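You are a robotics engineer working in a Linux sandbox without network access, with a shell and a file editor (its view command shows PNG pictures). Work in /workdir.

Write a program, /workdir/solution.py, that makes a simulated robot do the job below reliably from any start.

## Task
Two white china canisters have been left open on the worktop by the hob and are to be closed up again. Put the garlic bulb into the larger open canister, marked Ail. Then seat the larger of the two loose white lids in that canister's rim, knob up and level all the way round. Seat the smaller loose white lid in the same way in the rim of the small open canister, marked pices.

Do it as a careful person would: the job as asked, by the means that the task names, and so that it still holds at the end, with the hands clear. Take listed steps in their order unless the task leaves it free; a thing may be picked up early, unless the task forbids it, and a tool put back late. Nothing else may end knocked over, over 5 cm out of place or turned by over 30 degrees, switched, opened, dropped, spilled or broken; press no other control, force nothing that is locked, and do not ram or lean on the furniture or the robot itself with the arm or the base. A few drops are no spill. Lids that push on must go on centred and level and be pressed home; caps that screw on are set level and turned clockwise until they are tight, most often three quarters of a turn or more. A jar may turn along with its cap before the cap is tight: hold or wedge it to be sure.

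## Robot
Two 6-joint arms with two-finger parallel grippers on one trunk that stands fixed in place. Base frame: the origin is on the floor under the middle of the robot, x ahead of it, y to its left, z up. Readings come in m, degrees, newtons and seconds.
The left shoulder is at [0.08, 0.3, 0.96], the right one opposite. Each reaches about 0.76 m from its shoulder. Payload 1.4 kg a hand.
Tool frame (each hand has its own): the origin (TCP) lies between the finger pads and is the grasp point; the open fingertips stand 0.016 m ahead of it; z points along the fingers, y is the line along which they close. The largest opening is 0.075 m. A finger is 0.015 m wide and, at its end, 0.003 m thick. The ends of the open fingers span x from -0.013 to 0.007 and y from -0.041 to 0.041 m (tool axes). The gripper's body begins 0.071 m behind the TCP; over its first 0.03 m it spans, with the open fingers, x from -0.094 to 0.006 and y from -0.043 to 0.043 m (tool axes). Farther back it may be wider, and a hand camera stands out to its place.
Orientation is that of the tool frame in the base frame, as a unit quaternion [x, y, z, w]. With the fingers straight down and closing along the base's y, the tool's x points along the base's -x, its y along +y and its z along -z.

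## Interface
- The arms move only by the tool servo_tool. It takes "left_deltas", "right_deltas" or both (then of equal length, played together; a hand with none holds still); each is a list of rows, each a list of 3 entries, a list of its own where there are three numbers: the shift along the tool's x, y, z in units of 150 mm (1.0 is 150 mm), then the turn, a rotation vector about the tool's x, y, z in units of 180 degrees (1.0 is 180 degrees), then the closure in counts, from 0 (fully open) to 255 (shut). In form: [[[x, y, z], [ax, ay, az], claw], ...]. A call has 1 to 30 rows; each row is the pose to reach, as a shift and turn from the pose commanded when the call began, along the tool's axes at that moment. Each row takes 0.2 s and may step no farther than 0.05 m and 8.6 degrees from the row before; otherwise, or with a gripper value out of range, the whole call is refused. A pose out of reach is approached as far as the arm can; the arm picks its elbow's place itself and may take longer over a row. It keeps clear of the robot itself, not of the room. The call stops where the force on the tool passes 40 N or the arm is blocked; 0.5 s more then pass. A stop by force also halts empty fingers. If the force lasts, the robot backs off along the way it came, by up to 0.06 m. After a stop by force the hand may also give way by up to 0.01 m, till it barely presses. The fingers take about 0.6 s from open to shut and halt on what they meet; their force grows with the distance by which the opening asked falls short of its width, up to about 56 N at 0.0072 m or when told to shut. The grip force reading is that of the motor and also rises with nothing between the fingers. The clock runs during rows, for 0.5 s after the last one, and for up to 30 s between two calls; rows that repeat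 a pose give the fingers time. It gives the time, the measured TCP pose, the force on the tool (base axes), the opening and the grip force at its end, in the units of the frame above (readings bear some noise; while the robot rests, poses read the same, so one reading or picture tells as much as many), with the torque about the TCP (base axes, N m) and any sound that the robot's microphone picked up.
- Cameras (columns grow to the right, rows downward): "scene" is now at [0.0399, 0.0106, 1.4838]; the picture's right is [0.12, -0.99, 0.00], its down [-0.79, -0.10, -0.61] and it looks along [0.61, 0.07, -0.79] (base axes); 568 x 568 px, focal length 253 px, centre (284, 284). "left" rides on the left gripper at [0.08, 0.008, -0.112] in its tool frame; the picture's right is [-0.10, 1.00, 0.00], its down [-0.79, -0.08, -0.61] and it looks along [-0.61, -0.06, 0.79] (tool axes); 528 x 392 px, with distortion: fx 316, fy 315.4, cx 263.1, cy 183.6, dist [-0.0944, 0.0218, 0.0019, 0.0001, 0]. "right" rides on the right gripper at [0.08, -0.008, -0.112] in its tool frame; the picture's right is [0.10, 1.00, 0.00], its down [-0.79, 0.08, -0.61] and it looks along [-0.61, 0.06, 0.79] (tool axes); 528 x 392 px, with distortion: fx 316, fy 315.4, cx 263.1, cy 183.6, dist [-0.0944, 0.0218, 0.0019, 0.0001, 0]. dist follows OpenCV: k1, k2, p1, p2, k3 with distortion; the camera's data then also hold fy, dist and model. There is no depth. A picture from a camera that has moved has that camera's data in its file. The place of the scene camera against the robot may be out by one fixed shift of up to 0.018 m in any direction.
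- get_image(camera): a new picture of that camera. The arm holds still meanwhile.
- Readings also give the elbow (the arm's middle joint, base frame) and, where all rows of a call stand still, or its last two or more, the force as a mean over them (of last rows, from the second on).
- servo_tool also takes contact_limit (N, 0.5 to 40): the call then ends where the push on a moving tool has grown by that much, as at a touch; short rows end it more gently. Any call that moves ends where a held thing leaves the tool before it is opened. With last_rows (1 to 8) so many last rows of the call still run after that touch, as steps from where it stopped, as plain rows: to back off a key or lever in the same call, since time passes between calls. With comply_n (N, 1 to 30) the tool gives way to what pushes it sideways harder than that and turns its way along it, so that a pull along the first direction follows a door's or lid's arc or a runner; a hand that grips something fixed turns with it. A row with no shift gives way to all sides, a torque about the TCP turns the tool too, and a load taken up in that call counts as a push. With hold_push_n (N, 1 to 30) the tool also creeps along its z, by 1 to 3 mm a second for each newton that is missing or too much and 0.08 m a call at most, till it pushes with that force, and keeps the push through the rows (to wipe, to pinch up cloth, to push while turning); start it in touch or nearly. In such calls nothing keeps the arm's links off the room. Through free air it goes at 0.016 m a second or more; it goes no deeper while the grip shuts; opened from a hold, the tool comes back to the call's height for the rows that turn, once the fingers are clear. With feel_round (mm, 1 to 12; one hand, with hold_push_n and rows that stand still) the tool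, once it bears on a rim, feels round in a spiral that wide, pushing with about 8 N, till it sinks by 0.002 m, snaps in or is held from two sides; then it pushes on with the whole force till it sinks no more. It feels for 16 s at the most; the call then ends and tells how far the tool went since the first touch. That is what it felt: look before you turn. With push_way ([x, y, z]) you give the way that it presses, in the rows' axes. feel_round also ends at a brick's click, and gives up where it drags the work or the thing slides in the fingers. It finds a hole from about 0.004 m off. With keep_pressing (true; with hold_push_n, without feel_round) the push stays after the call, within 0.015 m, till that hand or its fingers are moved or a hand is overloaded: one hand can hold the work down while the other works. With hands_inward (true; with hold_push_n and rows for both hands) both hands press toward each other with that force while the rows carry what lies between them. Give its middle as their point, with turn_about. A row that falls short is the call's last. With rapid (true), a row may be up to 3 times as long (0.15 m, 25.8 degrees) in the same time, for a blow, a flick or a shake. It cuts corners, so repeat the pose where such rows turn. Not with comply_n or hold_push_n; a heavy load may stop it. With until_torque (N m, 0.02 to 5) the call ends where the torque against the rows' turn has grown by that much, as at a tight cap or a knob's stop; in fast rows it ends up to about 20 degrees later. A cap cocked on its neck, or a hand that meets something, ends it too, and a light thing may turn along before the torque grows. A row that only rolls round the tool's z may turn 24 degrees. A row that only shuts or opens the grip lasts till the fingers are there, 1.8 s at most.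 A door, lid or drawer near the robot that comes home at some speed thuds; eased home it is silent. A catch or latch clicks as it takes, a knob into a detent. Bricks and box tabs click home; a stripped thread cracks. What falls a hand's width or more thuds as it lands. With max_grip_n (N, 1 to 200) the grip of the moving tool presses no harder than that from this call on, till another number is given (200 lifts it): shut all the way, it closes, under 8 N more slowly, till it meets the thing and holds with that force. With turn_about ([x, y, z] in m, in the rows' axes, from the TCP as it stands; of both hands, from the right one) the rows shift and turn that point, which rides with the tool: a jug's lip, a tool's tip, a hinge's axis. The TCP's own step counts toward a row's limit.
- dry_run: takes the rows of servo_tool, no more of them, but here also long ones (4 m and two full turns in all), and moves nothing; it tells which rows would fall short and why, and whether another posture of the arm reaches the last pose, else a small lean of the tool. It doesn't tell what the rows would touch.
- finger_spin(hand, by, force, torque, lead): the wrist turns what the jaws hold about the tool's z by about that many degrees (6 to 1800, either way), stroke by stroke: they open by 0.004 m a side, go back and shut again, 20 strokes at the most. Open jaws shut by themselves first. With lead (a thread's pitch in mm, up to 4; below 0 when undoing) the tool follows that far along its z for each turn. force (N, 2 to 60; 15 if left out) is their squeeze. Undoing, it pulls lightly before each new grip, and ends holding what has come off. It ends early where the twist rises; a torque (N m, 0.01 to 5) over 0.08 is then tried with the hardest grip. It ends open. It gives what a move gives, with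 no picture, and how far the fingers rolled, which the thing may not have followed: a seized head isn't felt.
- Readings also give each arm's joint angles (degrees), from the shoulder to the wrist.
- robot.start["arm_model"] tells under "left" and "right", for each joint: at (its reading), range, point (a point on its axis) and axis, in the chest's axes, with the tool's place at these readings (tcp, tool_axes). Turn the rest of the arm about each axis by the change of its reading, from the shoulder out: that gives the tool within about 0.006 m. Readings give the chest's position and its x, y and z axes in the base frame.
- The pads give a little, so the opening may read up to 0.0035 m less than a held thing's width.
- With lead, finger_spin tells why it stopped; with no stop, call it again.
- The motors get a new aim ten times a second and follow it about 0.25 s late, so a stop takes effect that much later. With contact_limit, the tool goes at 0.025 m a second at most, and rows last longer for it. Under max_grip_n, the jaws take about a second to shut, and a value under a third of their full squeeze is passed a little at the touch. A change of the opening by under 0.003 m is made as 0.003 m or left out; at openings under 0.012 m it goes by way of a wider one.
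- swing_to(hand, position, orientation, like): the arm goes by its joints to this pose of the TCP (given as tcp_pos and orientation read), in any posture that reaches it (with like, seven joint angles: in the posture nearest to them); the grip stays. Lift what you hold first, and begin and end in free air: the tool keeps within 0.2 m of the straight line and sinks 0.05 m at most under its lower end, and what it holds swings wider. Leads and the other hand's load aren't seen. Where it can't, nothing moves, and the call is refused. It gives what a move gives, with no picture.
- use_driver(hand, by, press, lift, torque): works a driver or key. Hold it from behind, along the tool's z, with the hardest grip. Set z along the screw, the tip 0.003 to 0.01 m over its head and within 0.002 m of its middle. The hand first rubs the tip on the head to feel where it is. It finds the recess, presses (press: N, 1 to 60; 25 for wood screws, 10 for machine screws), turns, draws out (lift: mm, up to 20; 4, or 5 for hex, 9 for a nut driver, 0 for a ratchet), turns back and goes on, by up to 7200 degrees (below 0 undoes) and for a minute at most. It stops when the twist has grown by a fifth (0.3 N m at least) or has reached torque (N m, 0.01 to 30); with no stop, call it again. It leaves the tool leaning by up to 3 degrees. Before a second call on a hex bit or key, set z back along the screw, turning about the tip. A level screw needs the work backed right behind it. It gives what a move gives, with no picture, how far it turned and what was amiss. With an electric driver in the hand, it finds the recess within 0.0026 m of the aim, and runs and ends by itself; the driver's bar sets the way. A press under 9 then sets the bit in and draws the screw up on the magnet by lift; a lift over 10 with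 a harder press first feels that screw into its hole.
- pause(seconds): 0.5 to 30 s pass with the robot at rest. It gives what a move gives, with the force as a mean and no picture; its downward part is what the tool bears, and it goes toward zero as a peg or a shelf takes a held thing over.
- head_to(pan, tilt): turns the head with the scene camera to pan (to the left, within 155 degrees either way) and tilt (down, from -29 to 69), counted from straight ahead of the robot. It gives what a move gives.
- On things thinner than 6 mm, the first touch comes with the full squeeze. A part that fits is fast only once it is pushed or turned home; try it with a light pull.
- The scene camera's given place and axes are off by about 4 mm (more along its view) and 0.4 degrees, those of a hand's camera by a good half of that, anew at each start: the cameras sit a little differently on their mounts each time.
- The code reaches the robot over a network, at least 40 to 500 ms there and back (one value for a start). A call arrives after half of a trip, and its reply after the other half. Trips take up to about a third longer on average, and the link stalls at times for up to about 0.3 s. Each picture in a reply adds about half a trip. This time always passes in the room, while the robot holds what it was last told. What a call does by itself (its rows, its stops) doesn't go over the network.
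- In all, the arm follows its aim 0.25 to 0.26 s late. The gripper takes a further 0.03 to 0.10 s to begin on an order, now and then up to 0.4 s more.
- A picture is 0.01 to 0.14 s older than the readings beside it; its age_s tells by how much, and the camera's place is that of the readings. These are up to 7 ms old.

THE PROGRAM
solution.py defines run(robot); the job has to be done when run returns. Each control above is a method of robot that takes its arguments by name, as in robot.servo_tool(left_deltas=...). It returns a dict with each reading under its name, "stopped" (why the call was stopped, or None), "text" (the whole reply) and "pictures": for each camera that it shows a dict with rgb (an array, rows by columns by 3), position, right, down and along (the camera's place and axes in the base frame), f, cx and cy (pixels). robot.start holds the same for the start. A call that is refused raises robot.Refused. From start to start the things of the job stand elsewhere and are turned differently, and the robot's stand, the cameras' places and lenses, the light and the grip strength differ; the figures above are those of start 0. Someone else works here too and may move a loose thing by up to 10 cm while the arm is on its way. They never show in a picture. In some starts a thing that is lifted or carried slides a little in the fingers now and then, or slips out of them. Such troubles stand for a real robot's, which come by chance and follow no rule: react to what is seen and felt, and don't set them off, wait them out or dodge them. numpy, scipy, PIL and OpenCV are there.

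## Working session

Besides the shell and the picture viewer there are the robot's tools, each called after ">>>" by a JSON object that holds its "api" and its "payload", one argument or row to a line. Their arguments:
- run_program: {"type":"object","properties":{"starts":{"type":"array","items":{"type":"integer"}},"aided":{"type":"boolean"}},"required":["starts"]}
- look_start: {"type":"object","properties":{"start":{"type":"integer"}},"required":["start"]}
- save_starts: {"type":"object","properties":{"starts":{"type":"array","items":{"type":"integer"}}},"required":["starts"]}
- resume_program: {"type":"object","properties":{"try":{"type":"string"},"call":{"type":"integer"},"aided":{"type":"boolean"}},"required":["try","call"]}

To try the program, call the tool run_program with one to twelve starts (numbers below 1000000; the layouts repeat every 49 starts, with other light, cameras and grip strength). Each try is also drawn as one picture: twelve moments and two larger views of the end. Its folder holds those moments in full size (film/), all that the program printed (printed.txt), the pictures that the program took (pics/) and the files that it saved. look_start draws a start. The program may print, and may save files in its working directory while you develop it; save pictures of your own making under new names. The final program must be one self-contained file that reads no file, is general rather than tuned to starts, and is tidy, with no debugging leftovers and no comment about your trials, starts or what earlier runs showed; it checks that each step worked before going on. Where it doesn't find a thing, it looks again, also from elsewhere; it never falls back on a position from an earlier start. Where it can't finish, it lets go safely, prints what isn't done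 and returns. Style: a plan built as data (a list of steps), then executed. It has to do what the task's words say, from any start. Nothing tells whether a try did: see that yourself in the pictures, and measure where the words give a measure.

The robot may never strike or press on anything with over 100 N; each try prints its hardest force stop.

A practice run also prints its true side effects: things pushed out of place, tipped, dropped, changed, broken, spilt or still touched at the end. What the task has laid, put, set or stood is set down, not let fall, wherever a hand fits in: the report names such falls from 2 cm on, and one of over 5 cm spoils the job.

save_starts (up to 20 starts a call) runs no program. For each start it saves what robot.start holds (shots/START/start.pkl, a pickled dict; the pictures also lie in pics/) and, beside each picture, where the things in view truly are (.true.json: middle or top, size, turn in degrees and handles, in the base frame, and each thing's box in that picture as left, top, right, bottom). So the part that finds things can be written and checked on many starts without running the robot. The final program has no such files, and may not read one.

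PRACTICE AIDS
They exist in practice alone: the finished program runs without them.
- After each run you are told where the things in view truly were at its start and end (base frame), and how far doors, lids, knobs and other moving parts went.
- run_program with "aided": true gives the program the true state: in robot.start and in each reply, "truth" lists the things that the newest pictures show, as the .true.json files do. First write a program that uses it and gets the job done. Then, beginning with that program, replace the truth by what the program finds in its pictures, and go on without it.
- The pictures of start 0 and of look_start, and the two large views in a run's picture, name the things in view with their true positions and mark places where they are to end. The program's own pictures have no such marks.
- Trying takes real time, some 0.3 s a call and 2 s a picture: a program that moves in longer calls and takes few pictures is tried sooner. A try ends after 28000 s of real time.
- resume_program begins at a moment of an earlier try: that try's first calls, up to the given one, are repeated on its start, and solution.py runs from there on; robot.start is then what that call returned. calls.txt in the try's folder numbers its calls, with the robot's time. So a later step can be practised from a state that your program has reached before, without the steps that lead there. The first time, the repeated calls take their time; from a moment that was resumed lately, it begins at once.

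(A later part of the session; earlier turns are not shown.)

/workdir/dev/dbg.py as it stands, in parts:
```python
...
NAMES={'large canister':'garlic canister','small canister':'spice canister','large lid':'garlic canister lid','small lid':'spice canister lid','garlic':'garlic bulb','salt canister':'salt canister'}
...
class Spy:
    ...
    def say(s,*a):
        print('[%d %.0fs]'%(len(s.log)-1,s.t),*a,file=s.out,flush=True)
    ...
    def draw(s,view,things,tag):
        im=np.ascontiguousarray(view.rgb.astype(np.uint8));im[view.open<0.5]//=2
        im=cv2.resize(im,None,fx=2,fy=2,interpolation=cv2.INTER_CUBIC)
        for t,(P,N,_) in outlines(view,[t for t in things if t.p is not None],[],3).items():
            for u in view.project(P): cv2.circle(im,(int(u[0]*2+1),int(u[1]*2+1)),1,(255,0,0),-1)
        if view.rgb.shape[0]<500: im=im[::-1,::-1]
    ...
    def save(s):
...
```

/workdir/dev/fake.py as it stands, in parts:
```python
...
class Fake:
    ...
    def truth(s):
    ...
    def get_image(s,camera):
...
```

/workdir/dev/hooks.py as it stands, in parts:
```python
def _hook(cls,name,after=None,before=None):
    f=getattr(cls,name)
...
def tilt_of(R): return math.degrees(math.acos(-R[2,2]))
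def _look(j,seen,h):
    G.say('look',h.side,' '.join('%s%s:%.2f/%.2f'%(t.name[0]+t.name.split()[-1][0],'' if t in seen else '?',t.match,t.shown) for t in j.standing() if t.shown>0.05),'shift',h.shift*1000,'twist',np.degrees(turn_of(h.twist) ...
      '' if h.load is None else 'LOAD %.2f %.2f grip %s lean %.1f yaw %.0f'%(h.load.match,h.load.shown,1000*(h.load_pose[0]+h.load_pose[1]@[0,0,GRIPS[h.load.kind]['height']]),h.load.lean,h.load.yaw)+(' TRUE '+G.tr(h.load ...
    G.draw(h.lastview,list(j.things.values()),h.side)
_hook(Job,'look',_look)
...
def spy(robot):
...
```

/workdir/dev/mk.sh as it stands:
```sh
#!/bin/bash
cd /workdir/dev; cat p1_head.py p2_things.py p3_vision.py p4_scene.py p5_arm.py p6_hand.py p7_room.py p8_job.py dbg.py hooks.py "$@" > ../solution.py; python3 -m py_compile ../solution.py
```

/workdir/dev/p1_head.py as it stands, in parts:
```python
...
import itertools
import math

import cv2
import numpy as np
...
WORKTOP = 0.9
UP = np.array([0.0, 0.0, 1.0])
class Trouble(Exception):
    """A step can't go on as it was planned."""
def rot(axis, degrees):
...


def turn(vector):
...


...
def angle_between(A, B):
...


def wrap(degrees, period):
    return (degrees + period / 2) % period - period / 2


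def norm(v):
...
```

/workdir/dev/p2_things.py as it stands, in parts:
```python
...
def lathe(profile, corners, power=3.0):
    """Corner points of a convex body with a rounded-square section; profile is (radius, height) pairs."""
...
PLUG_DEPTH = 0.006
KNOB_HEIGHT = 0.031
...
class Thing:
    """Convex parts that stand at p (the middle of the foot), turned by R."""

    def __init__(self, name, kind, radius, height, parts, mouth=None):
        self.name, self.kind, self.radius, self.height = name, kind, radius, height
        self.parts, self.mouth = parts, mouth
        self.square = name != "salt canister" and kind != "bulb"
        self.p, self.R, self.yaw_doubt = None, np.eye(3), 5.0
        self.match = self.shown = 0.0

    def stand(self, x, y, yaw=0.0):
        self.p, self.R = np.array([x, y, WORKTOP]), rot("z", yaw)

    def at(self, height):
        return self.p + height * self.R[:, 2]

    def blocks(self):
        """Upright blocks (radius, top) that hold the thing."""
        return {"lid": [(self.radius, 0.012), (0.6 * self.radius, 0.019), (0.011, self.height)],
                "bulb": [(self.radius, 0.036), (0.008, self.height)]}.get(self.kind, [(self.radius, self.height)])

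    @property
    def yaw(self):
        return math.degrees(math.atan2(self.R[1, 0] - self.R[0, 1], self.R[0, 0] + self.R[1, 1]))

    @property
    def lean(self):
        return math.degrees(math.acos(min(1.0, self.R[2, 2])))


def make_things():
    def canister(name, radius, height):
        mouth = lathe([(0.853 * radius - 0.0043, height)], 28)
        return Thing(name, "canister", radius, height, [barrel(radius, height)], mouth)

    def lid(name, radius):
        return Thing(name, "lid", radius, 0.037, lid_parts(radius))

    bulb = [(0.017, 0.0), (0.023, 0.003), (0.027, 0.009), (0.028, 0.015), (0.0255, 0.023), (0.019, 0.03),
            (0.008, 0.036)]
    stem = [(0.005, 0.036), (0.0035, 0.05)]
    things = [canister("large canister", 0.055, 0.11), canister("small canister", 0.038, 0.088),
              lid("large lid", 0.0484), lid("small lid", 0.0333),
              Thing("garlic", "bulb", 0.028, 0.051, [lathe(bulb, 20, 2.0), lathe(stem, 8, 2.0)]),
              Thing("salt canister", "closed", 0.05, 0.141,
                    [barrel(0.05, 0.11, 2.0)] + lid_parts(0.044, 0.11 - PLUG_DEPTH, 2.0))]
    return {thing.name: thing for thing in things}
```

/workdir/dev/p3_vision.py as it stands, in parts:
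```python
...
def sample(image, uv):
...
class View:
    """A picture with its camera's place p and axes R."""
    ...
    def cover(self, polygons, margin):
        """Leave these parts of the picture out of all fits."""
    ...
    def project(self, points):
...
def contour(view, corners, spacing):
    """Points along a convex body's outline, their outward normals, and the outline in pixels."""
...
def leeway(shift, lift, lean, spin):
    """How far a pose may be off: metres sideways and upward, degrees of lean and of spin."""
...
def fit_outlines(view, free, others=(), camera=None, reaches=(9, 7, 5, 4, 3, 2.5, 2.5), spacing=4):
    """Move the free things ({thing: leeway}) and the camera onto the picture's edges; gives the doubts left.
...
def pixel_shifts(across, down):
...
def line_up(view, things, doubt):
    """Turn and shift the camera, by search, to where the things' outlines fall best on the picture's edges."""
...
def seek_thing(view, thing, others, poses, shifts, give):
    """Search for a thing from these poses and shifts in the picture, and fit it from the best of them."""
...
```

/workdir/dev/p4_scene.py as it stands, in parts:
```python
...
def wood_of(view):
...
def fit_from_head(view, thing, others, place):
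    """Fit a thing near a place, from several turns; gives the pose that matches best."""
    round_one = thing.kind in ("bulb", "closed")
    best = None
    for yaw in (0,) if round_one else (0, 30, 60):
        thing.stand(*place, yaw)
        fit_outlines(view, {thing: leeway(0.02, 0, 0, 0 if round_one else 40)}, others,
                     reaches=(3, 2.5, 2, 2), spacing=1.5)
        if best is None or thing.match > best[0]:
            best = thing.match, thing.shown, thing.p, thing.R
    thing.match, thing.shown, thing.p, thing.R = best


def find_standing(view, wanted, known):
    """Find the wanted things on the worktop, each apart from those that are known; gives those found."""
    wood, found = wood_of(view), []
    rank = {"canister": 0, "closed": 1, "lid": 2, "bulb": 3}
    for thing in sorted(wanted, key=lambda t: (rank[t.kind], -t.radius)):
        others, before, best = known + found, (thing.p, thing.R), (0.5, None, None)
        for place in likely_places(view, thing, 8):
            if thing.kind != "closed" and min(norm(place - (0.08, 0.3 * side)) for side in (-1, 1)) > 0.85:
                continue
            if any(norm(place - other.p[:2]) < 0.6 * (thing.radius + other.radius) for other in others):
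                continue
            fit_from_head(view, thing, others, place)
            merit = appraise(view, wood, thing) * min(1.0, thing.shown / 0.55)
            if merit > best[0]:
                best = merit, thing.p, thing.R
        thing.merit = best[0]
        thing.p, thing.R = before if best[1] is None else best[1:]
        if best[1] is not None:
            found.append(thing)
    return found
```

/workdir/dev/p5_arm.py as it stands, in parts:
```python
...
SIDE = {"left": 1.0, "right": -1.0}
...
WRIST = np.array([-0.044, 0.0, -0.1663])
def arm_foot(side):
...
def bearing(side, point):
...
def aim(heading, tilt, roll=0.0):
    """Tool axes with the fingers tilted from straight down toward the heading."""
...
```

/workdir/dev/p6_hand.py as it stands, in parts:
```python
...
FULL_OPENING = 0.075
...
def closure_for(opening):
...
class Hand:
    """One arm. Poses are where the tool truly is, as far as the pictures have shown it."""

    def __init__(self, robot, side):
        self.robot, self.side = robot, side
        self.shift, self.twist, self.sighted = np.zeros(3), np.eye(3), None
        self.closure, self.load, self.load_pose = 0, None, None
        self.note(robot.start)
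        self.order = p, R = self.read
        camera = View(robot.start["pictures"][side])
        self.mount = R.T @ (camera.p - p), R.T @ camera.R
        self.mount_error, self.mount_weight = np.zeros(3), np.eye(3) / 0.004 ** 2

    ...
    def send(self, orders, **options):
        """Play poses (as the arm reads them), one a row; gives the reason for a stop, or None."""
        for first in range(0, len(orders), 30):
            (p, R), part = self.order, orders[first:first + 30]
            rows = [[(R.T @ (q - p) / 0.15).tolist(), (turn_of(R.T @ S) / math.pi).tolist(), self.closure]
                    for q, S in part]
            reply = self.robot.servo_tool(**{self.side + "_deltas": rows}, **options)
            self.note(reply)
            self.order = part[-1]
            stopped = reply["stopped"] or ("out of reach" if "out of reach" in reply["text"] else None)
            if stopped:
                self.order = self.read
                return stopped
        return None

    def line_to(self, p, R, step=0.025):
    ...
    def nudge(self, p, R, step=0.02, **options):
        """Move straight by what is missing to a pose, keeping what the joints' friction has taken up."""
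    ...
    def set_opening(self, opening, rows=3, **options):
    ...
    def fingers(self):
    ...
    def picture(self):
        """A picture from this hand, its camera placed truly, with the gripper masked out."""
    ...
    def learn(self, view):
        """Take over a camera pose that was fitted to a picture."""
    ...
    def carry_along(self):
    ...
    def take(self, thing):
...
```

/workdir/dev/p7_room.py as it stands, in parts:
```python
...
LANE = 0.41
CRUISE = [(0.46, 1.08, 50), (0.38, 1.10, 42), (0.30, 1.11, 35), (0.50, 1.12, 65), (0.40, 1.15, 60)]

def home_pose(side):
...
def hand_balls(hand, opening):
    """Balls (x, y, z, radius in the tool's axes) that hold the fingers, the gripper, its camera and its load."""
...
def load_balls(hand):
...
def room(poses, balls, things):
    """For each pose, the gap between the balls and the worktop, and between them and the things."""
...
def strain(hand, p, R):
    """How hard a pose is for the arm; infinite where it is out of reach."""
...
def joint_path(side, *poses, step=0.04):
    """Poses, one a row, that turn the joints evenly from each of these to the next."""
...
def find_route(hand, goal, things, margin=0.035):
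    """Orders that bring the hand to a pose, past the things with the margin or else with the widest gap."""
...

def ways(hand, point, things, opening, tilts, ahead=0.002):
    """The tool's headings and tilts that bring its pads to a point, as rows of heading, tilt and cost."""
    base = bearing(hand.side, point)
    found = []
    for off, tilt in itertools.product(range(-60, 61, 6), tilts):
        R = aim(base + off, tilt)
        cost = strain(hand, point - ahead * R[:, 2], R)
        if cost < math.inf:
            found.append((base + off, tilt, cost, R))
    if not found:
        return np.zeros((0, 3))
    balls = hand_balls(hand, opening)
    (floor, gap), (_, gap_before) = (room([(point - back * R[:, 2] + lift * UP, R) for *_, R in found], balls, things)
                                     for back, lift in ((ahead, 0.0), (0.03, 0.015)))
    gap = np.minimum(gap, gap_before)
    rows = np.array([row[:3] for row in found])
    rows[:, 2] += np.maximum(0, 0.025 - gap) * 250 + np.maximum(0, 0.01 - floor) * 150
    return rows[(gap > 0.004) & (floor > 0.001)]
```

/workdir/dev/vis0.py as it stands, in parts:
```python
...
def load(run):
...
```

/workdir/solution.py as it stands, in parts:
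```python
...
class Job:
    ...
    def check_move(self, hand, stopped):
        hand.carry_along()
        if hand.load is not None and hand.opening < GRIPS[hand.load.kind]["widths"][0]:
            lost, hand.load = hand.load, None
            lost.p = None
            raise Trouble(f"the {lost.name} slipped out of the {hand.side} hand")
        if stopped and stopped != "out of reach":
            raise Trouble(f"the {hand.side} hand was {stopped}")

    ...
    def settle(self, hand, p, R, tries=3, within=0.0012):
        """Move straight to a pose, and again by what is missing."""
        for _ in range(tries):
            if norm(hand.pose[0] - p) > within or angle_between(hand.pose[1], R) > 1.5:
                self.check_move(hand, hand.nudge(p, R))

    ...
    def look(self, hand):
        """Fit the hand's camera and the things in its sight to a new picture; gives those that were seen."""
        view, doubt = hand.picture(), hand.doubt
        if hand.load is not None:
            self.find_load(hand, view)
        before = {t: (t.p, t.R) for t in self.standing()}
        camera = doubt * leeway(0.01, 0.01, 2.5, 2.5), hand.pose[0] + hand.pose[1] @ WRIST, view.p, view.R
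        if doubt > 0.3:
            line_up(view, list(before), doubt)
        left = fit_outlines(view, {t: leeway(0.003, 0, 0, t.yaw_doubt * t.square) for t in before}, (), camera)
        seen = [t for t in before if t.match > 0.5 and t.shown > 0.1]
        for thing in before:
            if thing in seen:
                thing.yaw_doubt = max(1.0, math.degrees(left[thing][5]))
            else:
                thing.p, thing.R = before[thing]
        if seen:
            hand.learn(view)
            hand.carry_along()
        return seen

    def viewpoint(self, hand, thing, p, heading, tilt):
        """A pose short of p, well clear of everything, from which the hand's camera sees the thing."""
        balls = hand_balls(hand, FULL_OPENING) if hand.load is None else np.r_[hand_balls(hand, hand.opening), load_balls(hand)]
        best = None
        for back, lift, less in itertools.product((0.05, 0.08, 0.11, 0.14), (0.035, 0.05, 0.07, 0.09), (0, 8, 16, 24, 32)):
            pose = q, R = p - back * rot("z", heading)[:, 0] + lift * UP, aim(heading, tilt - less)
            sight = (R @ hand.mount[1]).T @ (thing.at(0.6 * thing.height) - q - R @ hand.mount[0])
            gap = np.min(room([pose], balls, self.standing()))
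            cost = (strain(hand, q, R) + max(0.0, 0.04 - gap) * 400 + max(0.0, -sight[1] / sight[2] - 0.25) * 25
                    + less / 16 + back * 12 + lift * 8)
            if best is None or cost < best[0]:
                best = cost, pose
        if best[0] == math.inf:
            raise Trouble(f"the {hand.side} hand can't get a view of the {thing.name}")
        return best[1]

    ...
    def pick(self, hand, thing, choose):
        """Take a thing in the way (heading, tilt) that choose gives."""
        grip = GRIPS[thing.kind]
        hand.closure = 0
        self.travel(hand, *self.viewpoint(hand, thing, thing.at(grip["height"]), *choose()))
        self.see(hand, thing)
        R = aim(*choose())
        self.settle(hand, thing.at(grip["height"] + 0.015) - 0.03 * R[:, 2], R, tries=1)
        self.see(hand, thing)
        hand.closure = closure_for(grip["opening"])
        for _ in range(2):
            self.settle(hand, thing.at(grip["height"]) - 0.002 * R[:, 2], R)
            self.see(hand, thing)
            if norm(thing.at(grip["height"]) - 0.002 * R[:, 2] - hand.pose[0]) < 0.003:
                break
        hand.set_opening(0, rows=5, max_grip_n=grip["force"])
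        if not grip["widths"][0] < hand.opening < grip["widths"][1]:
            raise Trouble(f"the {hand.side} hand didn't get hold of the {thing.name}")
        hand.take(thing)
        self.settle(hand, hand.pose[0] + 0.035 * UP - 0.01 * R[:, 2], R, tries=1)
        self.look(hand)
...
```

View /tmp/m.png

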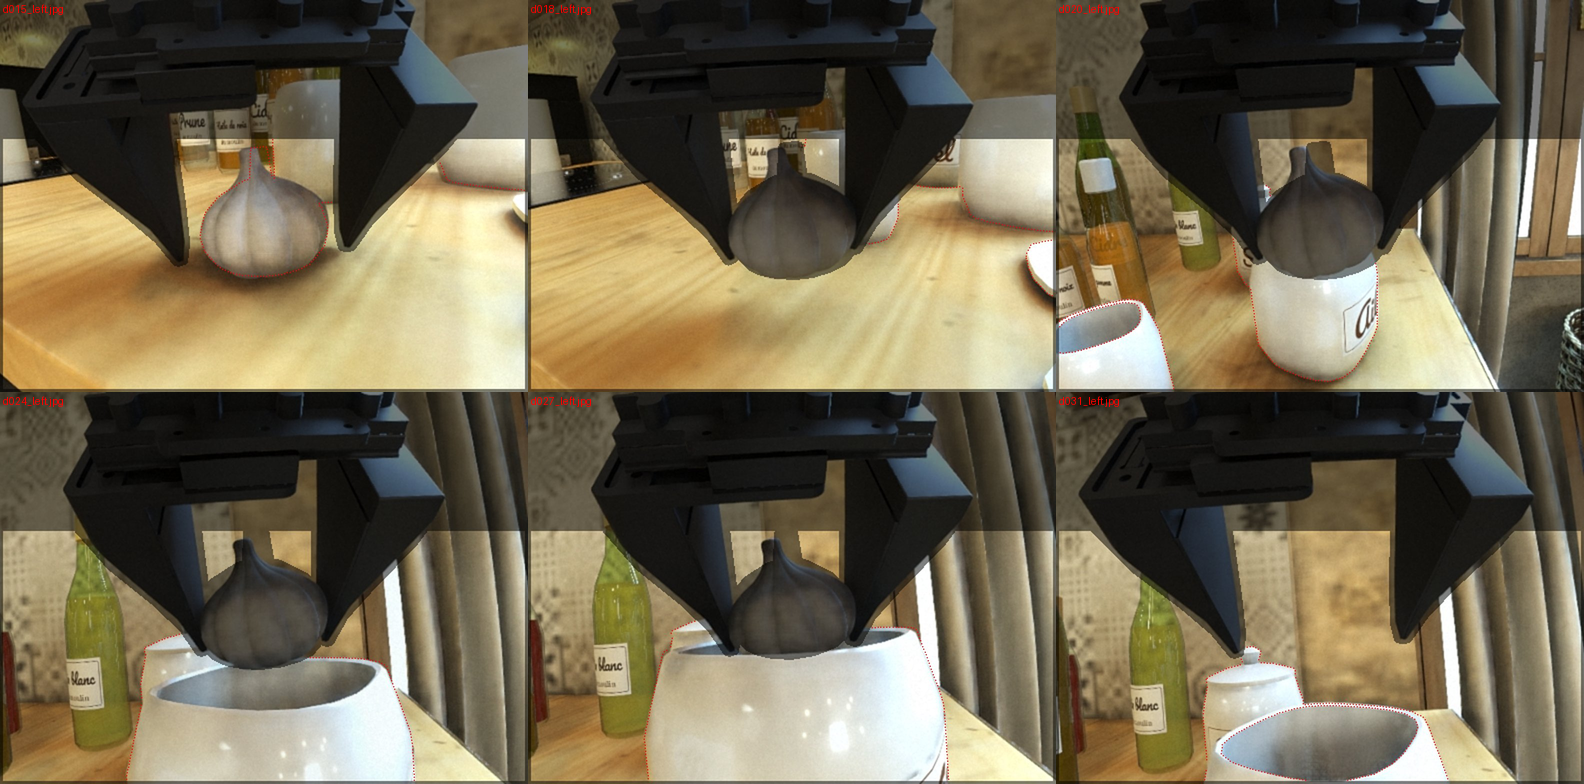

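```bash
cd /workdir/dev; python3 - <<'E'
s=open('p7_room.py').read()
a=s.index('def ways(')
s=s[:a]+'''def ways(hand, point, things, opening, ahead):
    """The headings and tilts that bring the fingers round a point so far ahead of the TCP, and their costs."""
    base = bearing(hand.side, point)
    found = []
    for off, tilt in itertools.product(range(-60, 61, 6), TILTS):
        R = aim(base + off, tilt)
        cost = strain(hand, point - ahead * R[:, 2], R)
        if cost < math.inf:
            found.append((base + off, tilt, cost + abs(tilt - 42) / 25, R))
    if not found:
        return np.zeros((0, 3))
    balls = hand_balls(hand, opening)
    (floor, gap), (_, gap_before) = (room([(point - back * R[:, 2] + lift * UP, R) for *_, R in found], balls, things)
                                     for back, lift in ((ahead, 0.0), (0.03, 0.015)))
    gap = np.minimum(gap, gap_before)
    rows = np.array([row[:3] for row in found])
    rows[:, 2] += np.maximum(0, 0.025 - gap) * 250 + np.maximum(0, 0.008 - floor) * 300
    return rows[(gap > 0.004) & (floor > 0.001)]


def misfit(lean, twist):
    """The cost of setting a lid down with its far edge raised by lean and turned out of line by twist."""
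    return (np.where(lean < 0, (lean / 2) ** 2, lean / 6 + (lean / 14) ** 2) + np.where(lean > 36, math.inf, 0)
            + (wrap(twist, 90) / 5) ** 2)


def best_pair(thing, takes, puts, spin, level=False):
    """The cheapest way to take a thing such that it can be put down turned by spin; gives cost and way."""
    if not len(takes) or not len(puts):
        return math.inf, None
    cost = takes[:, None, 2] + puts[:, 2]
    if thing.kind == "lid":
        lean = puts[:, 1] - takes[:, None, 1]
        cost = cost + misfit(-np.abs(lean) if level else lean, puts[:, 0] - takes[:, None, 0] - spin)
    return cost.min(), takes[cost.min(1).argmin(), :2]


'''
s=s.replace("CRUISE = [","TILTS = (20, 28, 35, 41, 46, 50, 53, 56, 59, 62, 65, 68, 72, 76, 80, 84, 88)\nCRUISE = [")
open('p7_room.py','w').write(s)

s=open('p4_scene.py').read()
s=s.replace('''def find_standing(view, wanted, known):
    """Find the wanted things on the worktop, each apart from those that are known; gives those found."""''','''def still_there(view, thing, others):
    """Whether the picture shows a thing about where it is thought to be."""
    pose = thing.p, thing.R
    fit_outlines(view, {thing: leeway(0.005, 0, 0, 0)}, others, reaches=(3, 2.5, 2), spacing=1.5)
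    there = thing.match > 0.62 and thing.shown > 0.25 and norm(thing.p - pose[0]) < 0.009
    thing.p, thing.R = pose
    return there


def find_standing(view, wanted, known, least=0.5):
    """Find the wanted things on the worktop, each apart from those that are known; gives those found."""''')
s=s.replace("(thing.p, thing.R), (0.5, None, None)","(thing.p, thing.R), (least, None, None)")
s=s.replace("""        if best[1] is not None:
            found.append(thing)""","""        if best[1] is not None:
            thing.yaw_doubt = 5.0
            found.append(thing)""")
s=s.replace("""    round_one = thing.kind in ("bulb", "closed")
    best = None
    for yaw in (0,) if round_one else (0, 30, 60):""","""    best = None
    for yaw in (0, 30, 60) if thing.square else (0,):""").replace("0 if round_one else 40","40 * thing.square")
s=s.replace('''if thing.kind != "closed" and min(''','''if thing.name != "salt canister" and min(''')
open('p4_scene.py','w').write(s)

s=open('p2_things.py').read()
s=s.replace("""    @property
    def yaw(self):
        return math.degrees(math.atan2(self.R[1, 0] - self.R[0, 1], self.R[0, 0] + self.R[1, 1]))
""","""    def close_with(self, lid):
        self.parts = self.parts + [(lid.p - self.p + part @ lid.R.T) @ self.R for part in lid.parts]
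        self.kind, self.mouth, self.height = "closed", None, self.height + lid.height - PLUG_DEPTH

    @property
    def yaw(self):
        return yaw_of(self.R)
""")
open('p2_things.py','w').write(s)
s=open('p1_head.py').read()
s=s.replace("def wrap(","""def yaw_of(R):
    return math.degrees(math.atan2(R[1, 0] - R[0, 1], R[0, 0] + R[1, 1]))


def wrap(""").replace("import math\n","import math\nfrom collections import namedtuple\n")
open('p1_head.py','w').write(s)
E
cat > p8_job.py <<'E'
# ---------------------------------------------------------------- the robot at its work

Grip = namedtuple("Grip", "height ahead opening force widths cost")
GRIPS = {"lid": [Grip(0.029, 0.002, 0.048, 25, (0.011, 0.028), 0)],
         "bulb": [Grip(0.019, 0.002, 0.075, 14, (0.035, 0.068), 0)]}
Carry = namedtuple("Carry", "cost hand grip way spot")
STAGING_COST = 6


class Job:
    def __init__(self, robot):
        self.robot = robot
        self.hands = [Hand(robot, side) for side in SIDE]
        self.things = make_things()
        self.stowed = []
        self.head = None

    def standing(self, *but):
        away = [hand.load for hand in self.hands] + list(but)
        return [t for t in self.things.values() if t.p is not None and t not in away]

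    # -- seeing

    def survey(self, least=0.5):
        """Check all things in a picture from the head, and seek those that aren't there; gives those not found."""
        view = View(self.robot.get_image(camera="scene")["pictures"]["scene"])
        held = [hand.load for hand in self.hands if hand.load is not None]
        known = [t for t in self.standing() if still_there(view, t, self.standing(t) + held)] + held
        wanted = [t for t in self.things.values() if t not in known + self.stowed]
        found = find_standing(view, wanted, known, least)
        self.head = view
        return [t for t in wanted if t not in found]

    def find_load(self, hand, view):
        """Fit a held lid anew, as it may have slid or swung in the fingers."""
        thing, (p, R) = hand.load, hand.pose
        before, give = (thing.p, thing.R), leeway(0.005, 0.005, 8, 10)
        fit_outlines(view, {thing: give})
        if thing.match < 0.8:
            poses = [(p + S @ (before[0] - p) + d * view.R[:, 2], S @ before[1])
                     for S in (turn(math.radians(a) * R[:, 1]) for a in range(-28, 29, 7))
                     for d in (-0.012, -0.006, 0, 0.006, 0.012)]
            seek_thing(view, thing, (), poses, pixel_shifts(15, 54), give)
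        if thing.match > 0.45:
            hand.take(thing)
        hand.carry_along()

    def look(self, hand, loose=None):
        """Fit the hand's camera and the things in its sight to a new picture; gives those that were seen."""
        view, doubt = hand.picture(), hand.doubt
        hand.carry_along()
        if hand.load is not None:
            if hand.load.kind == "lid":
                self.find_load(hand, view)
            view.cover([contour(view, hand.load.p + part @ hand.load.R.T, 9)[2] for part in hand.load.parts], 4)
        before = {t: (t.p, t.R) for t in self.standing()}
        free = {t: leeway(0.003, 0, 0, t.yaw_doubt * t.square) for t in before}
        if loose is not None:
            free[loose] = leeway(0.006, 0.005, 6, 6 * loose.square)
        camera = doubt * leeway(0.01, 0.01, 2.5, 2.5), hand.pose[0] + hand.pose[1] @ WRIST, view.p, view.R
        if doubt > 0.3:
            line_up(view, list(before), doubt)
        left = fit_outlines(view, free, (), camera)
        seen = [t for t in before if t.match > 0.5 and t.shown > 0.1]
        for thing in before:
            if thing in seen:
                thing.yaw_doubt = max(1.0, math.degrees(left[thing][5]))
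            else:
                thing.p, thing.R = before[thing]
        if seen:
            hand.learn(view)
            hand.carry_along()
        return seen

    def see(self, hand, thing):
        if thing not in self.look(hand, thing if thing.p[2] > WORKTOP + 0.02 else None):
            raise Trouble(f"the {hand.side} hand doesn't see the {thing.name} where it was")

    # -- moving

    def check_move(self, hand, stopped):
        hand.carry_along()
        if hand.load is not None and hand.opening < hand.grip.widths[0]:
            lost, hand.load = hand.load, None
            lost.p = None
            raise Trouble(f"the {lost.name} slipped out of the {hand.side} hand")
        if stopped and stopped != "out of reach":
            raise Trouble(f"the {hand.side} hand {stopped}")

    def travel(self, hand, p, R):
        self.check_move(hand, hand.send(find_route(hand, (p, R), self.standing())))

    def settle(self, hand, p, R, tries=5, within=0.0012):
        """Move straight to a pose, and again by what is missing."""
        for _ in range(tries):
            if norm(hand.pose[0] - p) > within or angle_between(hand.pose[1], R) > 2:
                self.check_move(hand, hand.nudge(p, R))

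    def back_off(self, hand, lift=0.04, back=0.02):
        p, R = hand.pose
        behind = -rot("z", bearing(hand.side, p))[:, 0]
        while back < 0.1 and strain(hand, p + lift * UP + back * behind, R) == math.inf:
            back += 0.01
        self.settle(hand, p + lift * UP + back * behind, R, tries=1)

    def raise_hands(self):
        for hand in self.hands:
            p, _ = hand.order
            orders = hand.line_to(np.array([p[0] - 0.03, p[1], WORKTOP + 0.09]), aim(0, 5))
            hand.send(orders + joint_path(hand.side, orders[-1], home_pose(hand.side)))

    def park(self, hand):
        p, R = home_pose(hand.side)
        if norm(hand.pose[0] - p) > 0.05:
            if hand.load is None:
                hand.closure = 0
            self.travel(hand, p, R)

    def come_near(self, hand, thing, point, heading, tilt):
        """Go to a pose short of a point, well clear of everything, and see the thing from there."""
        for other in self.hands:
            if other is not hand:
                self.park(other)
        balls = hand_balls(hand, FULL_OPENING) if hand.load is None else np.r_[hand_balls(hand, hand.opening), load_balls(hand)]
        poses, costs = [], []
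        for back, lift, less in itertools.product((0.05, 0.08, 0.11, 0.14), (0.035, 0.05, 0.07, 0.09), (0, 8, 16, 24, 32)):
            p, R = point - back * rot("z", heading)[:, 0] + lift * UP, aim(heading, tilt - less)
            sight = (R @ hand.mount[1]).T @ (thing.at(0.6 * thing.height) - p - R @ hand.mount[0])
            poses.append((p, R))
            costs.append(strain(hand, p, R) + max(0.0, -sight[1] / sight[2] - 0.25) * 25 + less / 16 + back * 12 + lift * 8)
        costs += np.maximum(0, 0.04 - np.minimum(*room(poses, balls, self.standing()))) * 400
        if costs.min() == math.inf:
            raise Trouble(f"the {hand.side} hand can't get a view of the {thing.name}")
        self.travel(hand, *poses[costs.argmin()])
        self.see(hand, thing)

    # -- planning

    def takes(self, hand, thing, grip, point=None):
        point = thing.at(grip.height) if point is None else point
        others = [t for t in self.standing(thing) if norm(t.p[:2] - point[:2]) > 0.03]
        return ways(hand, point, others, grip.opening, grip.ahead) + (0, 0, grip.cost)

    def puts(self, hand, thing, grip, canister):
        point = canister.at(canister.height + (grip.height if thing.kind == "lid" else 0.015))
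        return ways(hand, point, self.standing(thing, canister), grip.opening, grip.ahead)

    def free_spots(self, thing):
        """Bare places on the worktop, among the things, that both hands reach best."""
        x, y = np.meshgrid(np.arange(0.3, 0.76, 0.025), np.arange(-0.3, 0.36, 0.025))
        spots = np.c_[x.ravel(), y.ravel(), np.full(x.size, WORKTOP)]
        disc = lathe([(r, 0.0) for r in (0.01, thing.radius, thing.radius + 0.03)], 12, 2.0)
        bare = sample(wood_of(self.head), self.head.project(spots[:, None] + disc)).mean(1) > 0.96
        hull = cv2.convexHull(np.array([t.p[:2] for t in self.things.values() if t.p is not None], np.float32))
        for k, spot in enumerate(spots):
            bare[k] &= cv2.pointPolygonTest(hull, spot[:2].tolist(), True) > -0.06
            bare[k] &= all(norm(spot[:2] - t.p[:2]) > 1.1 * (t.radius + thing.radius) + 0.02 for t in self.standing(thing))
        return sorted(spots[bare], key=lambda spot: max(norm(spot - arm_foot(side)) for side in SIDE))[:24]

    def plan_carry(self, thing, canister):
        """Which hand takes the thing, and how; by way of a spot on the worktop where that is much easier."""
        grips = GRIPS[thing.kind]
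        takes = {(hand, grip): self.takes(hand, thing, grip) for hand in self.hands for grip in grips}
        puts = {hand: self.puts(hand, thing, grips[0], canister) for hand in self.hands}
        plans = []
        for hand in self.hands:
            cost, way = best_pair(thing, takes[hand, grips[0]], puts[hand], canister.yaw - thing.yaw)
            plans.append(Carry(cost, hand, grips[0], way, None))
        if min(plan.cost for plan in plans) > STAGING_COST + 3:
            for spot in self.free_spots(thing):
                there = {(hand, grip): self.takes(hand, thing, grip, spot + grip.height * UP) for hand, grip in takes}
                for yaw in range(0, 90, 15) if thing.square else (0,):
                    onward = min(best_pair(thing, there[hand, grips[0]], puts[hand], canister.yaw - yaw)[0]
                                 for hand in self.hands)
                    for hand, grip in takes:
                        cost, way = best_pair(thing, takes[hand, grip], there[hand, grip], yaw - thing.yaw, level=True)
                        plans.append(Carry(cost + onward + STAGING_COST, hand, grip, way, (spot, yaw)))
        best = min(plans, key=lambda plan: plan.cost)
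        if best.cost == math.inf:
            raise Trouble(f"no hand can bring the {thing.name} to the {canister.name}")
        return best

    def way_to_put(self, hand, options, yaw, level=False):
        """The best of these headings and tilts for the thing as it lies in the hand."""
        if not len(options):
            raise Trouble(f"the {hand.side} hand can't reach where the {hand.load.name} goes")
        held = [aim(heading, tilt) @ hand.load_pose[1] for heading, tilt, _ in options]
        lean = np.array([-math.degrees(math.asin(R[:, 2] @ rot("z", way[0])[:, 0])) for R, way in zip(held, options)])
        if hand.load.kind != "lid":
            k = np.argmin(options[:, 2] + level * np.abs(lean) / 4)
            return options[k, 0], options[k, 1]
        twist = wrap(np.array([yaw_of(R) for R in held]) - yaw, 90)
        k = np.argmin(options[:, 2] + misfit(-np.abs(lean) if level else lean, twist))
        return options[k, 0] - np.clip(twist[k], -3, 3), options[k, 1] - (lean[k] if abs(lean[k]) < 2.5 else 0)

    # -- handling

    def pick(self, thing, plan):
        hand, grip, R = plan.hand, plan.grip, aim(*plan.way)
        hand.closure = 0
        self.come_near(hand, thing, thing.at(grip.height), *plan.way)
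        self.settle(hand, thing.at(grip.height + 0.015) - 0.03 * R[:, 2], R, tries=1)
        self.see(hand, thing)
        hand.closure = closure_for(grip.opening)
        for _ in range(3):
            self.settle(hand, thing.at(grip.height) - grip.ahead * R[:, 2], R, within=0.002)
            self.see(hand, thing)
            if norm(thing.at(grip.height) - grip.ahead * R[:, 2] - hand.pose[0]) < 0.0035:
                break
        hand.set_opening(0, rows=5, max_grip_n=grip.force)
        if not grip.widths[0] < hand.opening < grip.widths[1]:
            raise Trouble(f"the {hand.side} hand didn't get hold of the {thing.name}")
        hand.take(thing)
        hand.grip = grip
        self.back_off(hand, back=0.005)
        self.look(hand)

    def let_go(self, hand, opening):
        thing = hand.load
        hand.carry_along()
        hand.load = None
        hand.set_opening(opening)
        return thing

    def set_down(self, hand, spot, yaw):
        thing, grip = hand.load, hand.grip
        R = aim(*self.way_to_put(hand, self.takes(hand, thing, grip, spot + grip.height * UP), yaw, level=True))
        self.travel(hand, hand.bringing(spot + 0.04 * UP, R), R)
        self.look(hand)
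        self.settle(hand, hand.bringing(spot + 0.01 * UP, R), R, tries=2, within=0.003)
        self.look(hand)
        self.settle(hand, hand.bringing(spot - 0.001 * UP, R), R, tries=2, within=0.002)
        self.let_go(hand, grip.opening)
        thing.stand(*thing.p[:2], thing.yaw)
        self.back_off(hand, lift=0.05, back=0.04)
        self.park(hand)

    def fetch(self, thing, canister):
        """Get a thing into a hand that can bring it to the canister."""
        for _ in range(3):
            plan = self.plan_carry(thing, canister)
            self.pick(thing, plan)
            if plan.spot is None:
                return plan.hand
            self.set_down(plan.hand, *plan.spot)
            self.find(thing, canister)
        raise Trouble(f"the {thing.name} didn't get to a hand that reaches the {canister.name}")

    def drop_in(self, hand, thing, canister):
        """Lower a thing into a canister as far as the fingers go, and let go of it."""
        heading, tilt = self.way_to_put(hand, self.puts(hand, thing, hand.grip, canister), 0)
        R, middle = aim(heading, tilt), hand.grip.height * UP
        self.come_near(hand, canister, canister.at(canister.height + 0.03), heading, tilt)
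        for above in (0.05, 0.03):
            self.settle(hand, hand.bringing(canister.at(canister.height + above), R, middle), R, tries=3, within=0.003)
            self.see(hand, canister)
        self.settle(hand, hand.bringing(canister.at(canister.height + 0.008), R, middle), R, tries=2, within=0.003)
        if norm((thing.at(hand.grip.height) - canister.p)[:2]) > 0.014:
            raise Trouble(f"the {thing.name} didn't get over the {canister.name}")
        self.let_go(hand, min(FULL_OPENING, hand.opening + 0.012)).p = None
        self.back_off(hand, lift=0.05, back=0.01)
        self.park(hand)
        if thing in self.survey(least=0.7):
            self.stowed.append(thing)

    def seat(self, hand, lid, canister):
        """Set a lid into a canister's rim: near edge first where the arm's reach tilts it."""
        def rim(above):
            return canister.at(canister.height - PLUG_DEPTH + above)

        def edge_on(above):
            edge = (hand.load_pose[1].T @ R.T @ near) * (1, 1, 0) + PLUG_DEPTH * UP
            return hand.bringing(rim(above + PLUG_DEPTH) + near, R, edge)

        self.come_near(hand, canister, rim(0.02 + KNOB_HEIGHT),
                       *self.way_to_put(hand, self.puts(hand, lid, hand.grip, canister), canister.yaw))
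        heading, tilt = self.way_to_put(hand, self.puts(hand, lid, hand.grip, canister), canister.yaw)
        R, near = aim(heading, tilt), -lid.radius * rot("z", heading)[:, 0]
        for above, tries in ((0.03, 2), (0.013, 5)):
            self.settle(hand, edge_on(above), R, tries)
            self.see(hand, canister)
        self.settle(hand, edge_on(0.01), R)
        if lid.lean > 5:
            self.settle(hand, edge_on(0.001), R, tries=2)
            self.look(hand)
            hand.set_opening(0, max_grip_n=3)
            self.look(hand)
        self.settle(hand, hand.bringing(rim(KNOB_HEIGHT - 0.001), R, KNOB_HEIGHT * UP), R, tries=3)
        self.look(hand)
        self.let_go(hand, hand.grip.opening)
        lid.p, lid.R = rim(0), rot("z", lid.yaw)
        self.back_off(hand, lift=0.025, back=0.04)
        self.see(hand, lid)
        off = lid.p - rim(0)
        if norm(off[:2]) > 0.006 or off[2] > 0.003 or lid.lean > 3.5 or abs(wrap(lid.yaw - canister.yaw, 90)) > 15:
            raise Trouble(f"the {lid.name} isn't seated true")
        canister.close_with(lid)
        lid.p = None
        self.stowed.append(lid)
        self.park(hand)

    # -- steps

    def find(self, *needed):
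        missing = [t for t in self.survey() if t in needed]
        if missing:
            raise Trouble(f"the {missing[0].name} isn't to be seen")

    def regroup(self):
        for hand in self.hands:
            if norm(hand.pose[0] - home_pose(hand.side)[0]) > 0.05:
                if hand.load is None:
                    hand.set_opening(max(hand.opening, 0.05))
                self.back_off(hand)
                self.park(hand)

    def work_through(self, step):
        thing, canister = self.things[step.thing], self.things[step.canister]
        for _ in range(6):
            try:
                hand = next((hand for hand in self.hands if hand.load is thing), None)
                if thing.p is None or thing.p[2] < WORKTOP + 0.02 or hand is not None:
                    self.regroup()
                    self.find(thing, canister)
                step.action(self, hand or self.fetch(thing, canister), thing, canister)
            except Trouble as trouble:
                print(f"{step.words}: {trouble}")
            if thing in self.stowed:
                return True
        return False


Step = namedtuple("Step", "words thing canister action")
PLAN = [Step("put the garlic into the large canister", "garlic", "large canister", Job.drop_in),
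        Step("seat the large lid on the large canister", "large lid", "large canister", Job.seat),
        Step("seat the small lid on the small canister", "small lid", "small canister", Job.seat)]


def run(robot):
    job = Job(robot)
    job.raise_hands()
    for index, step in enumerate(PLAN):
        if not job.work_through(step):
            print("Not done:", "; ".join(left.words for left in PLAN[index:]))
            break
    job.regroup()
E
python3 - <<'E'
s=open('p6_hand.py').read()
s=s.replace("self.closure, self.load, self.load_pose = 0, None, None","self.closure, self.load, self.load_pose, self.grip = 0, None, None, None")
s=s.rstrip('\n')+'''

    def bringing(self, place, R, spot=(0.0, 0.0, 0.0)):
        """Where the TCP has to be, at axes R, for a spot of the held thing to lie at a place."""
        return place - R @ (self.load_pose[0] + self.load_pose[1] @ spot)


'''
open('p6_hand.py','w').write(s)
s=open('hooks.py').read()
s=s.replace("def _look(j,seen,h):","def _look(j,seen,h,loose=None):").replace("GRIPS[h.load.kind]['height']","h.grip.height")
s=s.replace("    G.draw(h.lastview","""    for a,b in (('large lid','large canister'),('small lid','small canister')):
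        l,c=j.things[a],j.things[b]
        if l.p is not None and c.p is not None and norm((l.p-c.p)[:2])<.03:
            t=''
            if G.truth:
                x,y=G.truth[NAMES[a]],G.truth[NAMES[b]];t='TRUE %s lean %d dyaw %d can %s'%((np.array(x['centre'])-y['centre']-(0,0,c.height/2+.0125))*1000,x['tilt'],wrap(x['yaw']-y['yaw'],90),y['centre'])
            G.say('    REL est',(l.at(.0185)-c.at(c.height+.0125))*1000,'lean %.1f dyaw %.0f'%(l.lean,wrap(l.yaw-c.yaw,90)),t)
    G.draw(h.lastview""")
s+='''def _plan(j,r,t,c): G.say('PLAN',t.name,'cost %.1f'%r.cost,r.hand.side,'h',r.grip.height,'way',r.way,'off bearing %.0f'%(r.way[0]-bearing(r.hand.side,t.p)),'off axis %.0f'%wrap(r.way[0]-t.yaw,90),r.spot and (r.spot[0]*100,r.spot[1]))
_hook(Job,'plan_carry',_plan)
_hook(Job,'way_to_put',lambda j,r,h,*a,**k:G.say('PUT',np.array(r),'tilt now %.0f'%tilt_of(h.pose[1])))
_init=Trouble.__init__
def _tr(s,*a): _init(s,*a);G.say('TROUBLE',*a)
Trouble.__init__=_tr
_run=run
def run(robot):
    try: _run(spy(robot))
    finally: G.save()
'''
open('hooks.py','w').write(s)
E
./mk.sh; export OMP_NUM_THREADS=1; python3 fake.py 18 0 24 5; grep -v send /tmp/fake/0/dbg.txt | cut -c1-200
```

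```text
18 cpu 16 t 80 calls 70 g 1 L 1/0 l 0/0 {'top': -0.01, 'fall garlic': 0.094} 
0 cpu 14 t 82 calls 70 g 4 L 0/0 l 0/-0 {'top': -0.019, 'fall garlic': 0.095} 
24 cpu 14 t 111 calls 101 g 11 L 0/0 l 9/-2 {'top': -0.018, 'fall garlic': 0.097} seat the large lid on the large canister: the large lid isn't seated true
5 cpu 18 t 113 calls 101 g 12 L 9/0 l 210/22 {'top': -0.012, 'fall garlic': 0.098} seat the large lid on the large canister: the large lid isn't seated true
seat the large lid on the large canister: the right hand doesn't see the large lid where it was
seat the large lid on the large canister: the right hand doesn't see the large lid where it was
seat the large lid on the large canister: the right hand doesn't see the large lid where it was
seat the large lid on the large canister: the right hand doesn't see the large lid where it was
seat the large lid on the large canister: the right hand doesn't see the large lid where it was
Not done: seat the large lid on the large canister; seat the small lid on the small canister
[3 7s] survey lc(595,-143,30)0.91 sc(664,126,-16)0.88 ll(458,2,47)0.99 sl(354,149,60)0.98 gg(600,237,-0)0.99 sc(795,-139,-0)0.98
[3 7s] PLAN garlic cost 2.0 left h 0.019 way [-6.7 53. ] off bearing -0 off axis -7 None
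[5 10s] look left sc:0.98/0.75 gg:1.00/1.00 sc:0.97/1.00 shift [18.1  0.1  2.1] twist [ 0.1 -0.7  0.5] tilt 54 
[7 11s] look left sc:0.99/0.58 gg:1.00/1.00 sc:0.97/0.61 shift [18.3 -0.   2.1] twist [ 0.1 -0.7  0.4] tilt 53 
[9 13s] look left sc:0.98/0.42 gg:1.00/1.00 sc:0.98/0.34 shift [18.1  0.1  2. ] twist [ 0.1 -0.8  0.5] tilt 53 
[12 16s] look left sc:0.99/0.75 sc:0.97/0.60 shift [18.   0.2  2.1] twist [ 0.1 -0.7  0.5] tilt 53 LOAD 1.00 1.00 grip [-0.  -0.1  2. ] lean 0.1 yaw 0 TRUE [0.578, 0.236, 0.966] yaw -77 tilt 0 z 0
[12 16s] PUT [-39.7  68. ] tilt now 53
[14 20s] look left lc:0.98/0.45 sc:0.98/0.74 shift [17.4 -0.8  2.7] twist [-0.  -0.6  0.3] tilt 44 LOAD 1.00 1.00 grip [-0.  -0.1  2. ] lean 9.2 yaw -33 TRUE [0.472, -0.057, 1.08] yaw -109 tilt 9 z 0
[16 22s] look left lc:0.98/0.16 sc:0.98/0.39 shift [17.6 -0.4  2.6] twist [-0.  -0.6  0.6] tilt 68 LOAD 1.00 1.00 grip [-0.  -0.1  2. ] lean 14.9 yaw -33 TRUE [0.578, -0.143, 1.066] yaw -110 tilt 15 z
[18 23s] look left lc:0.99/0.21 sc:0.96/0.40 shift [17.7 -0.4  2.2] twist [-0.  -0.8  0.4] tilt 68 LOAD 1.00 1.00 grip [-0.  -0.1  2. ] lean 15.1 yaw -33 TRUE [0.578, -0.144, 1.046] yaw -110 tilt 15 z
[23 33s] survey lc(595,-143,29)0.91 sc(664,125,-14)0.88 ll(458,2,47)0.99 sl(354,149,60)0.98 sc(793,-139,-0)0.98
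[24 33s] survey lc(595,-143,29)0.91 sc(664,125,-14)0.88 ll(458,2,47)0.99 sl(354,149,60)0.98 sc(793,-139,-0)0.98
[24 33s] PLAN large lid cost 0.6 right h 0.029 way [37.2 46. ] off bearing 0 off axis -9 None
[26 37s] look right lc:0.98/0.32 sc:0.98/1.00 ll:0.97/1.00 sl:0.97/0.64 shift [21.6  7.3 -3.4] twist [-1.6 -0.8  0.2] tilt 47 
[28 38s] look right lc:0.99/0.21 sc:0.98/1.00 ll:0.98/1.00 sl:0.97/0.23 shift [21.7  7.2 -3.5] twist [-1.6 -0.9  0.2] tilt 46 
[30 40s] look right sc:0.99/0.46 ll:0.99/0.86 sl?:0.96/0.07 sc?:1.00/0.06 shift [21.8  7.1 -3.4] twist [-1.7 -0.9  0.2] tilt 46 
[33 43s] look right lc:0.99/0.16 sc:0.99/0.31 sl:1.00/0.14 shift [21.9  7.2 -3.6] twist [-1.7 -0.8  0.2] tilt 46 LOAD 0.90 0.82 grip [-0.   0.1  2.1] lean 0.1 yaw 46 TRUE [0.438, -0.002, 0.958] yaw -1
[33 43s] PUT [20.9 45.9] tilt now 46
[35 46s] look right lc:0.98/0.24 sc:0.91/1.00 sc:0.98/0.27 shift [22.3  7.4 -3.8] twist [-1.7 -0.8  0.1] tilt 30 LOAD 0.72 0.82 grip [-0.   0.1  2.2] lean 16.0 yaw 29 TRUE [0.446, -0.196, 1.078] yaw -
[35 46s] PUT [20.8 45.9] tilt now 30
[37 49s] look right lc:0.95/0.19 sc:0.91/1.00 sc:0.97/0.42 shift [22.7  6.3 -3.4] twist [-1.9 -0.8  0. ] tilt 46 LOAD 0.69 0.82 grip [0.  0.1 2.1] lean 0.1 yaw 30 TRUE [0.579, -0.146, 1.053] yaw -150 
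[37 49s]     REL est [ 0.1 -0.4 30.3] lean 0.1 dyaw 0 TRUE [ 0.  -1.  30.5] lean 0 dyaw 0 can [0.579, -0.145, 0.955]
[39 50s] look right lc:0.98/0.25 sc:0.98/1.00 sc:0.97/0.38 shift [22.7  6.4 -3.2] twist [-1.8 -0.7 -0. ] tilt 46 LOAD 0.74 0.82 grip [0.  0.1 2.1] lean 0.2 yaw 29 TRUE [0.579, -0.145, 1.036] yaw -150 
[39 50s]     REL est [-0.2 -0.1 13.1] lean 0.2 dyaw 1 TRUE [ 0.   0.  13.5] lean 0 dyaw 0 can [0.579, -0.145, 0.955]
[42 52s] look right lc:1.00/0.12 sc:0.98/1.00 sc:0.98/0.32 shift [22.6  6.4 -3.1] twist [-1.8 -0.7 -0. ] tilt 46 LOAD 0.31 0.82 grip [0.  0.1 2.1] lean 0.1 yaw 29 TRUE [0.579, -0.145, 1.021] yaw -150 
[42 52s]     REL est [-0.2 -0.1 -0.9] lean 0.1 dyaw 0 TRUE [ 0.   0.  -1.5] lean 0 dyaw 0 can [0.579, -0.145, 0.955]
[45 54s] look right lc:1.00/0.12 sc:0.92/1.00 ll:0.99/0.37 sc:0.98/0.42 shift [22.8  6.4 -2.9] twist [-1.9 -0.7  0. ] tilt 46 
[45 54s]     REL est [0.8 0.5 0.1] lean 0.4 dyaw -0 TRUE [ 0.   0.  -0.5] lean 0 dyaw 0 can [0.579, -0.145, 0.955]
[47 58s] survey lc(595,-143,29)0.91 sc(663,125,-14)0.88 sl(355,150,62)0.98 sc(793,-139,-0)0.98
[47 58s] PLAN small lid cost 1.2 left h 0.029 way [-33.  53.] off bearing -6 off axis -5 None
[49 61s] look left lc:0.97/0.71 sc:0.99/0.52 sl:0.98/1.00 sc:0.98/1.00 shift [18.7 -0.   1.9] twist [ 0.2 -0.8  0.5] tilt 53 
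[51 62s] look left lc:0.97/0.69 sc:0.98/0.54 sl:0.97/1.00 sc:0.98/1.00 shift [18.8 -0.1  1.9] twist [ 0.2 -0.8  0.5] tilt 53 
[53 64s] look left lc:0.98/0.42 sc:0.99/0.71 sl:0.98/0.81 sc:0.98/0.74 shift [18.7 -0.1  2. ] twist [ 0.2 -0.7  0.6] tilt 53 
[56 67s] look left lc:0.99/0.32 sc:0.98/1.00 sc:0.98/0.18 shift [18.5  0.   1.9] twist [ 0.2 -0.8  0.6] tilt 53 LOAD 0.82 0.73 grip [-0.   0.1  2.2] lean 0.1 yaw 64 TRUE [0.334, 0.15, 0.959] yaw 153 t
[56 67s] PUT [-20.6  52.9] tilt now 53
[58 70s] look left lc:0.95/0.64 sc:0.99/0.35 sc:0.98/0.99 shift [18.3  0.6  0.9] twist [ 0.3 -0.7  0.6] tilt 37 LOAD 0.73 0.73 grip [0.  0.1 2. ] lean 15.9 yaw 76 TRUE [0.514, 0.174, 1.056] yaw 165 ti
[58 70s] PUT [-20.3  52.7] tilt now 37
[60 72s] look left sc:0.96/0.52 sc:0.97/1.00 shift [18.5  0.   2.2] twist [ 0.3 -0.5  0.5] tilt 53 LOAD 0.98 0.73 grip [-0.   0.1  2.1] lean 0.3 yaw 76 TRUE [0.647, 0.124, 1.032] yaw 165 tilt 0 z 0
[60 72s]     REL est [-0.1 -0.4 30.9] lean 0.3 dyaw 0 TRUE [-1.   0.  31.5] lean 0 dyaw 0 can [0.648, 0.124, 0.944]
[62 73s] look left sc:0.96/0.35 sc:0.97/1.00 shift [18.2  0.2  2.4] twist [ 0.3 -0.6  0.5] tilt 53 LOAD 0.96 0.73 grip [-0.1  0.1  2.2] lean 0.0 yaw 76 TRUE [0.647, 0.124, 1.014] yaw 165 tilt 0 z 0
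[62 73s]     REL est [-0.4  0.2 13.3] lean 0.0 dyaw 0 TRUE [-1.   0.  13.5] lean 0 dyaw 0 can [0.648, 0.124, 0.944]
[65 75s] look left sc:1.00/0.26 sc:0.98/1.00 shift [18.2  0.1  2.2] twist [ 0.2 -0.6  0.5] tilt 53 LOAD 0.49 0.73 grip [0.2 0.2 1.9] lean 0.8 yaw 76 TRUE [0.648, 0.124, 0.999] yaw 165 tilt 0 z 0
[65 75s]     REL est [-0.5  0.2 -1.2] lean 0.8 dyaw 0 TRUE [ 0.   0.  -1.5] lean 0 dyaw 0 can [0.648, 0.124, 0.944]
[68 78s] look left sc:1.00/0.18 sl:0.98/0.60 sc:0.98/1.00 shift [18.   0.2  2. ] twist [ 0.2 -0.7  0.6] tilt 53 
[68 78s]     REL est [-0.6  0.2  0. ] lean 0.3 dyaw -0 TRUE [ 0.   0.  -0.5] lean 0 dyaw 0 can [0.648, 0.124, 0.944]
```

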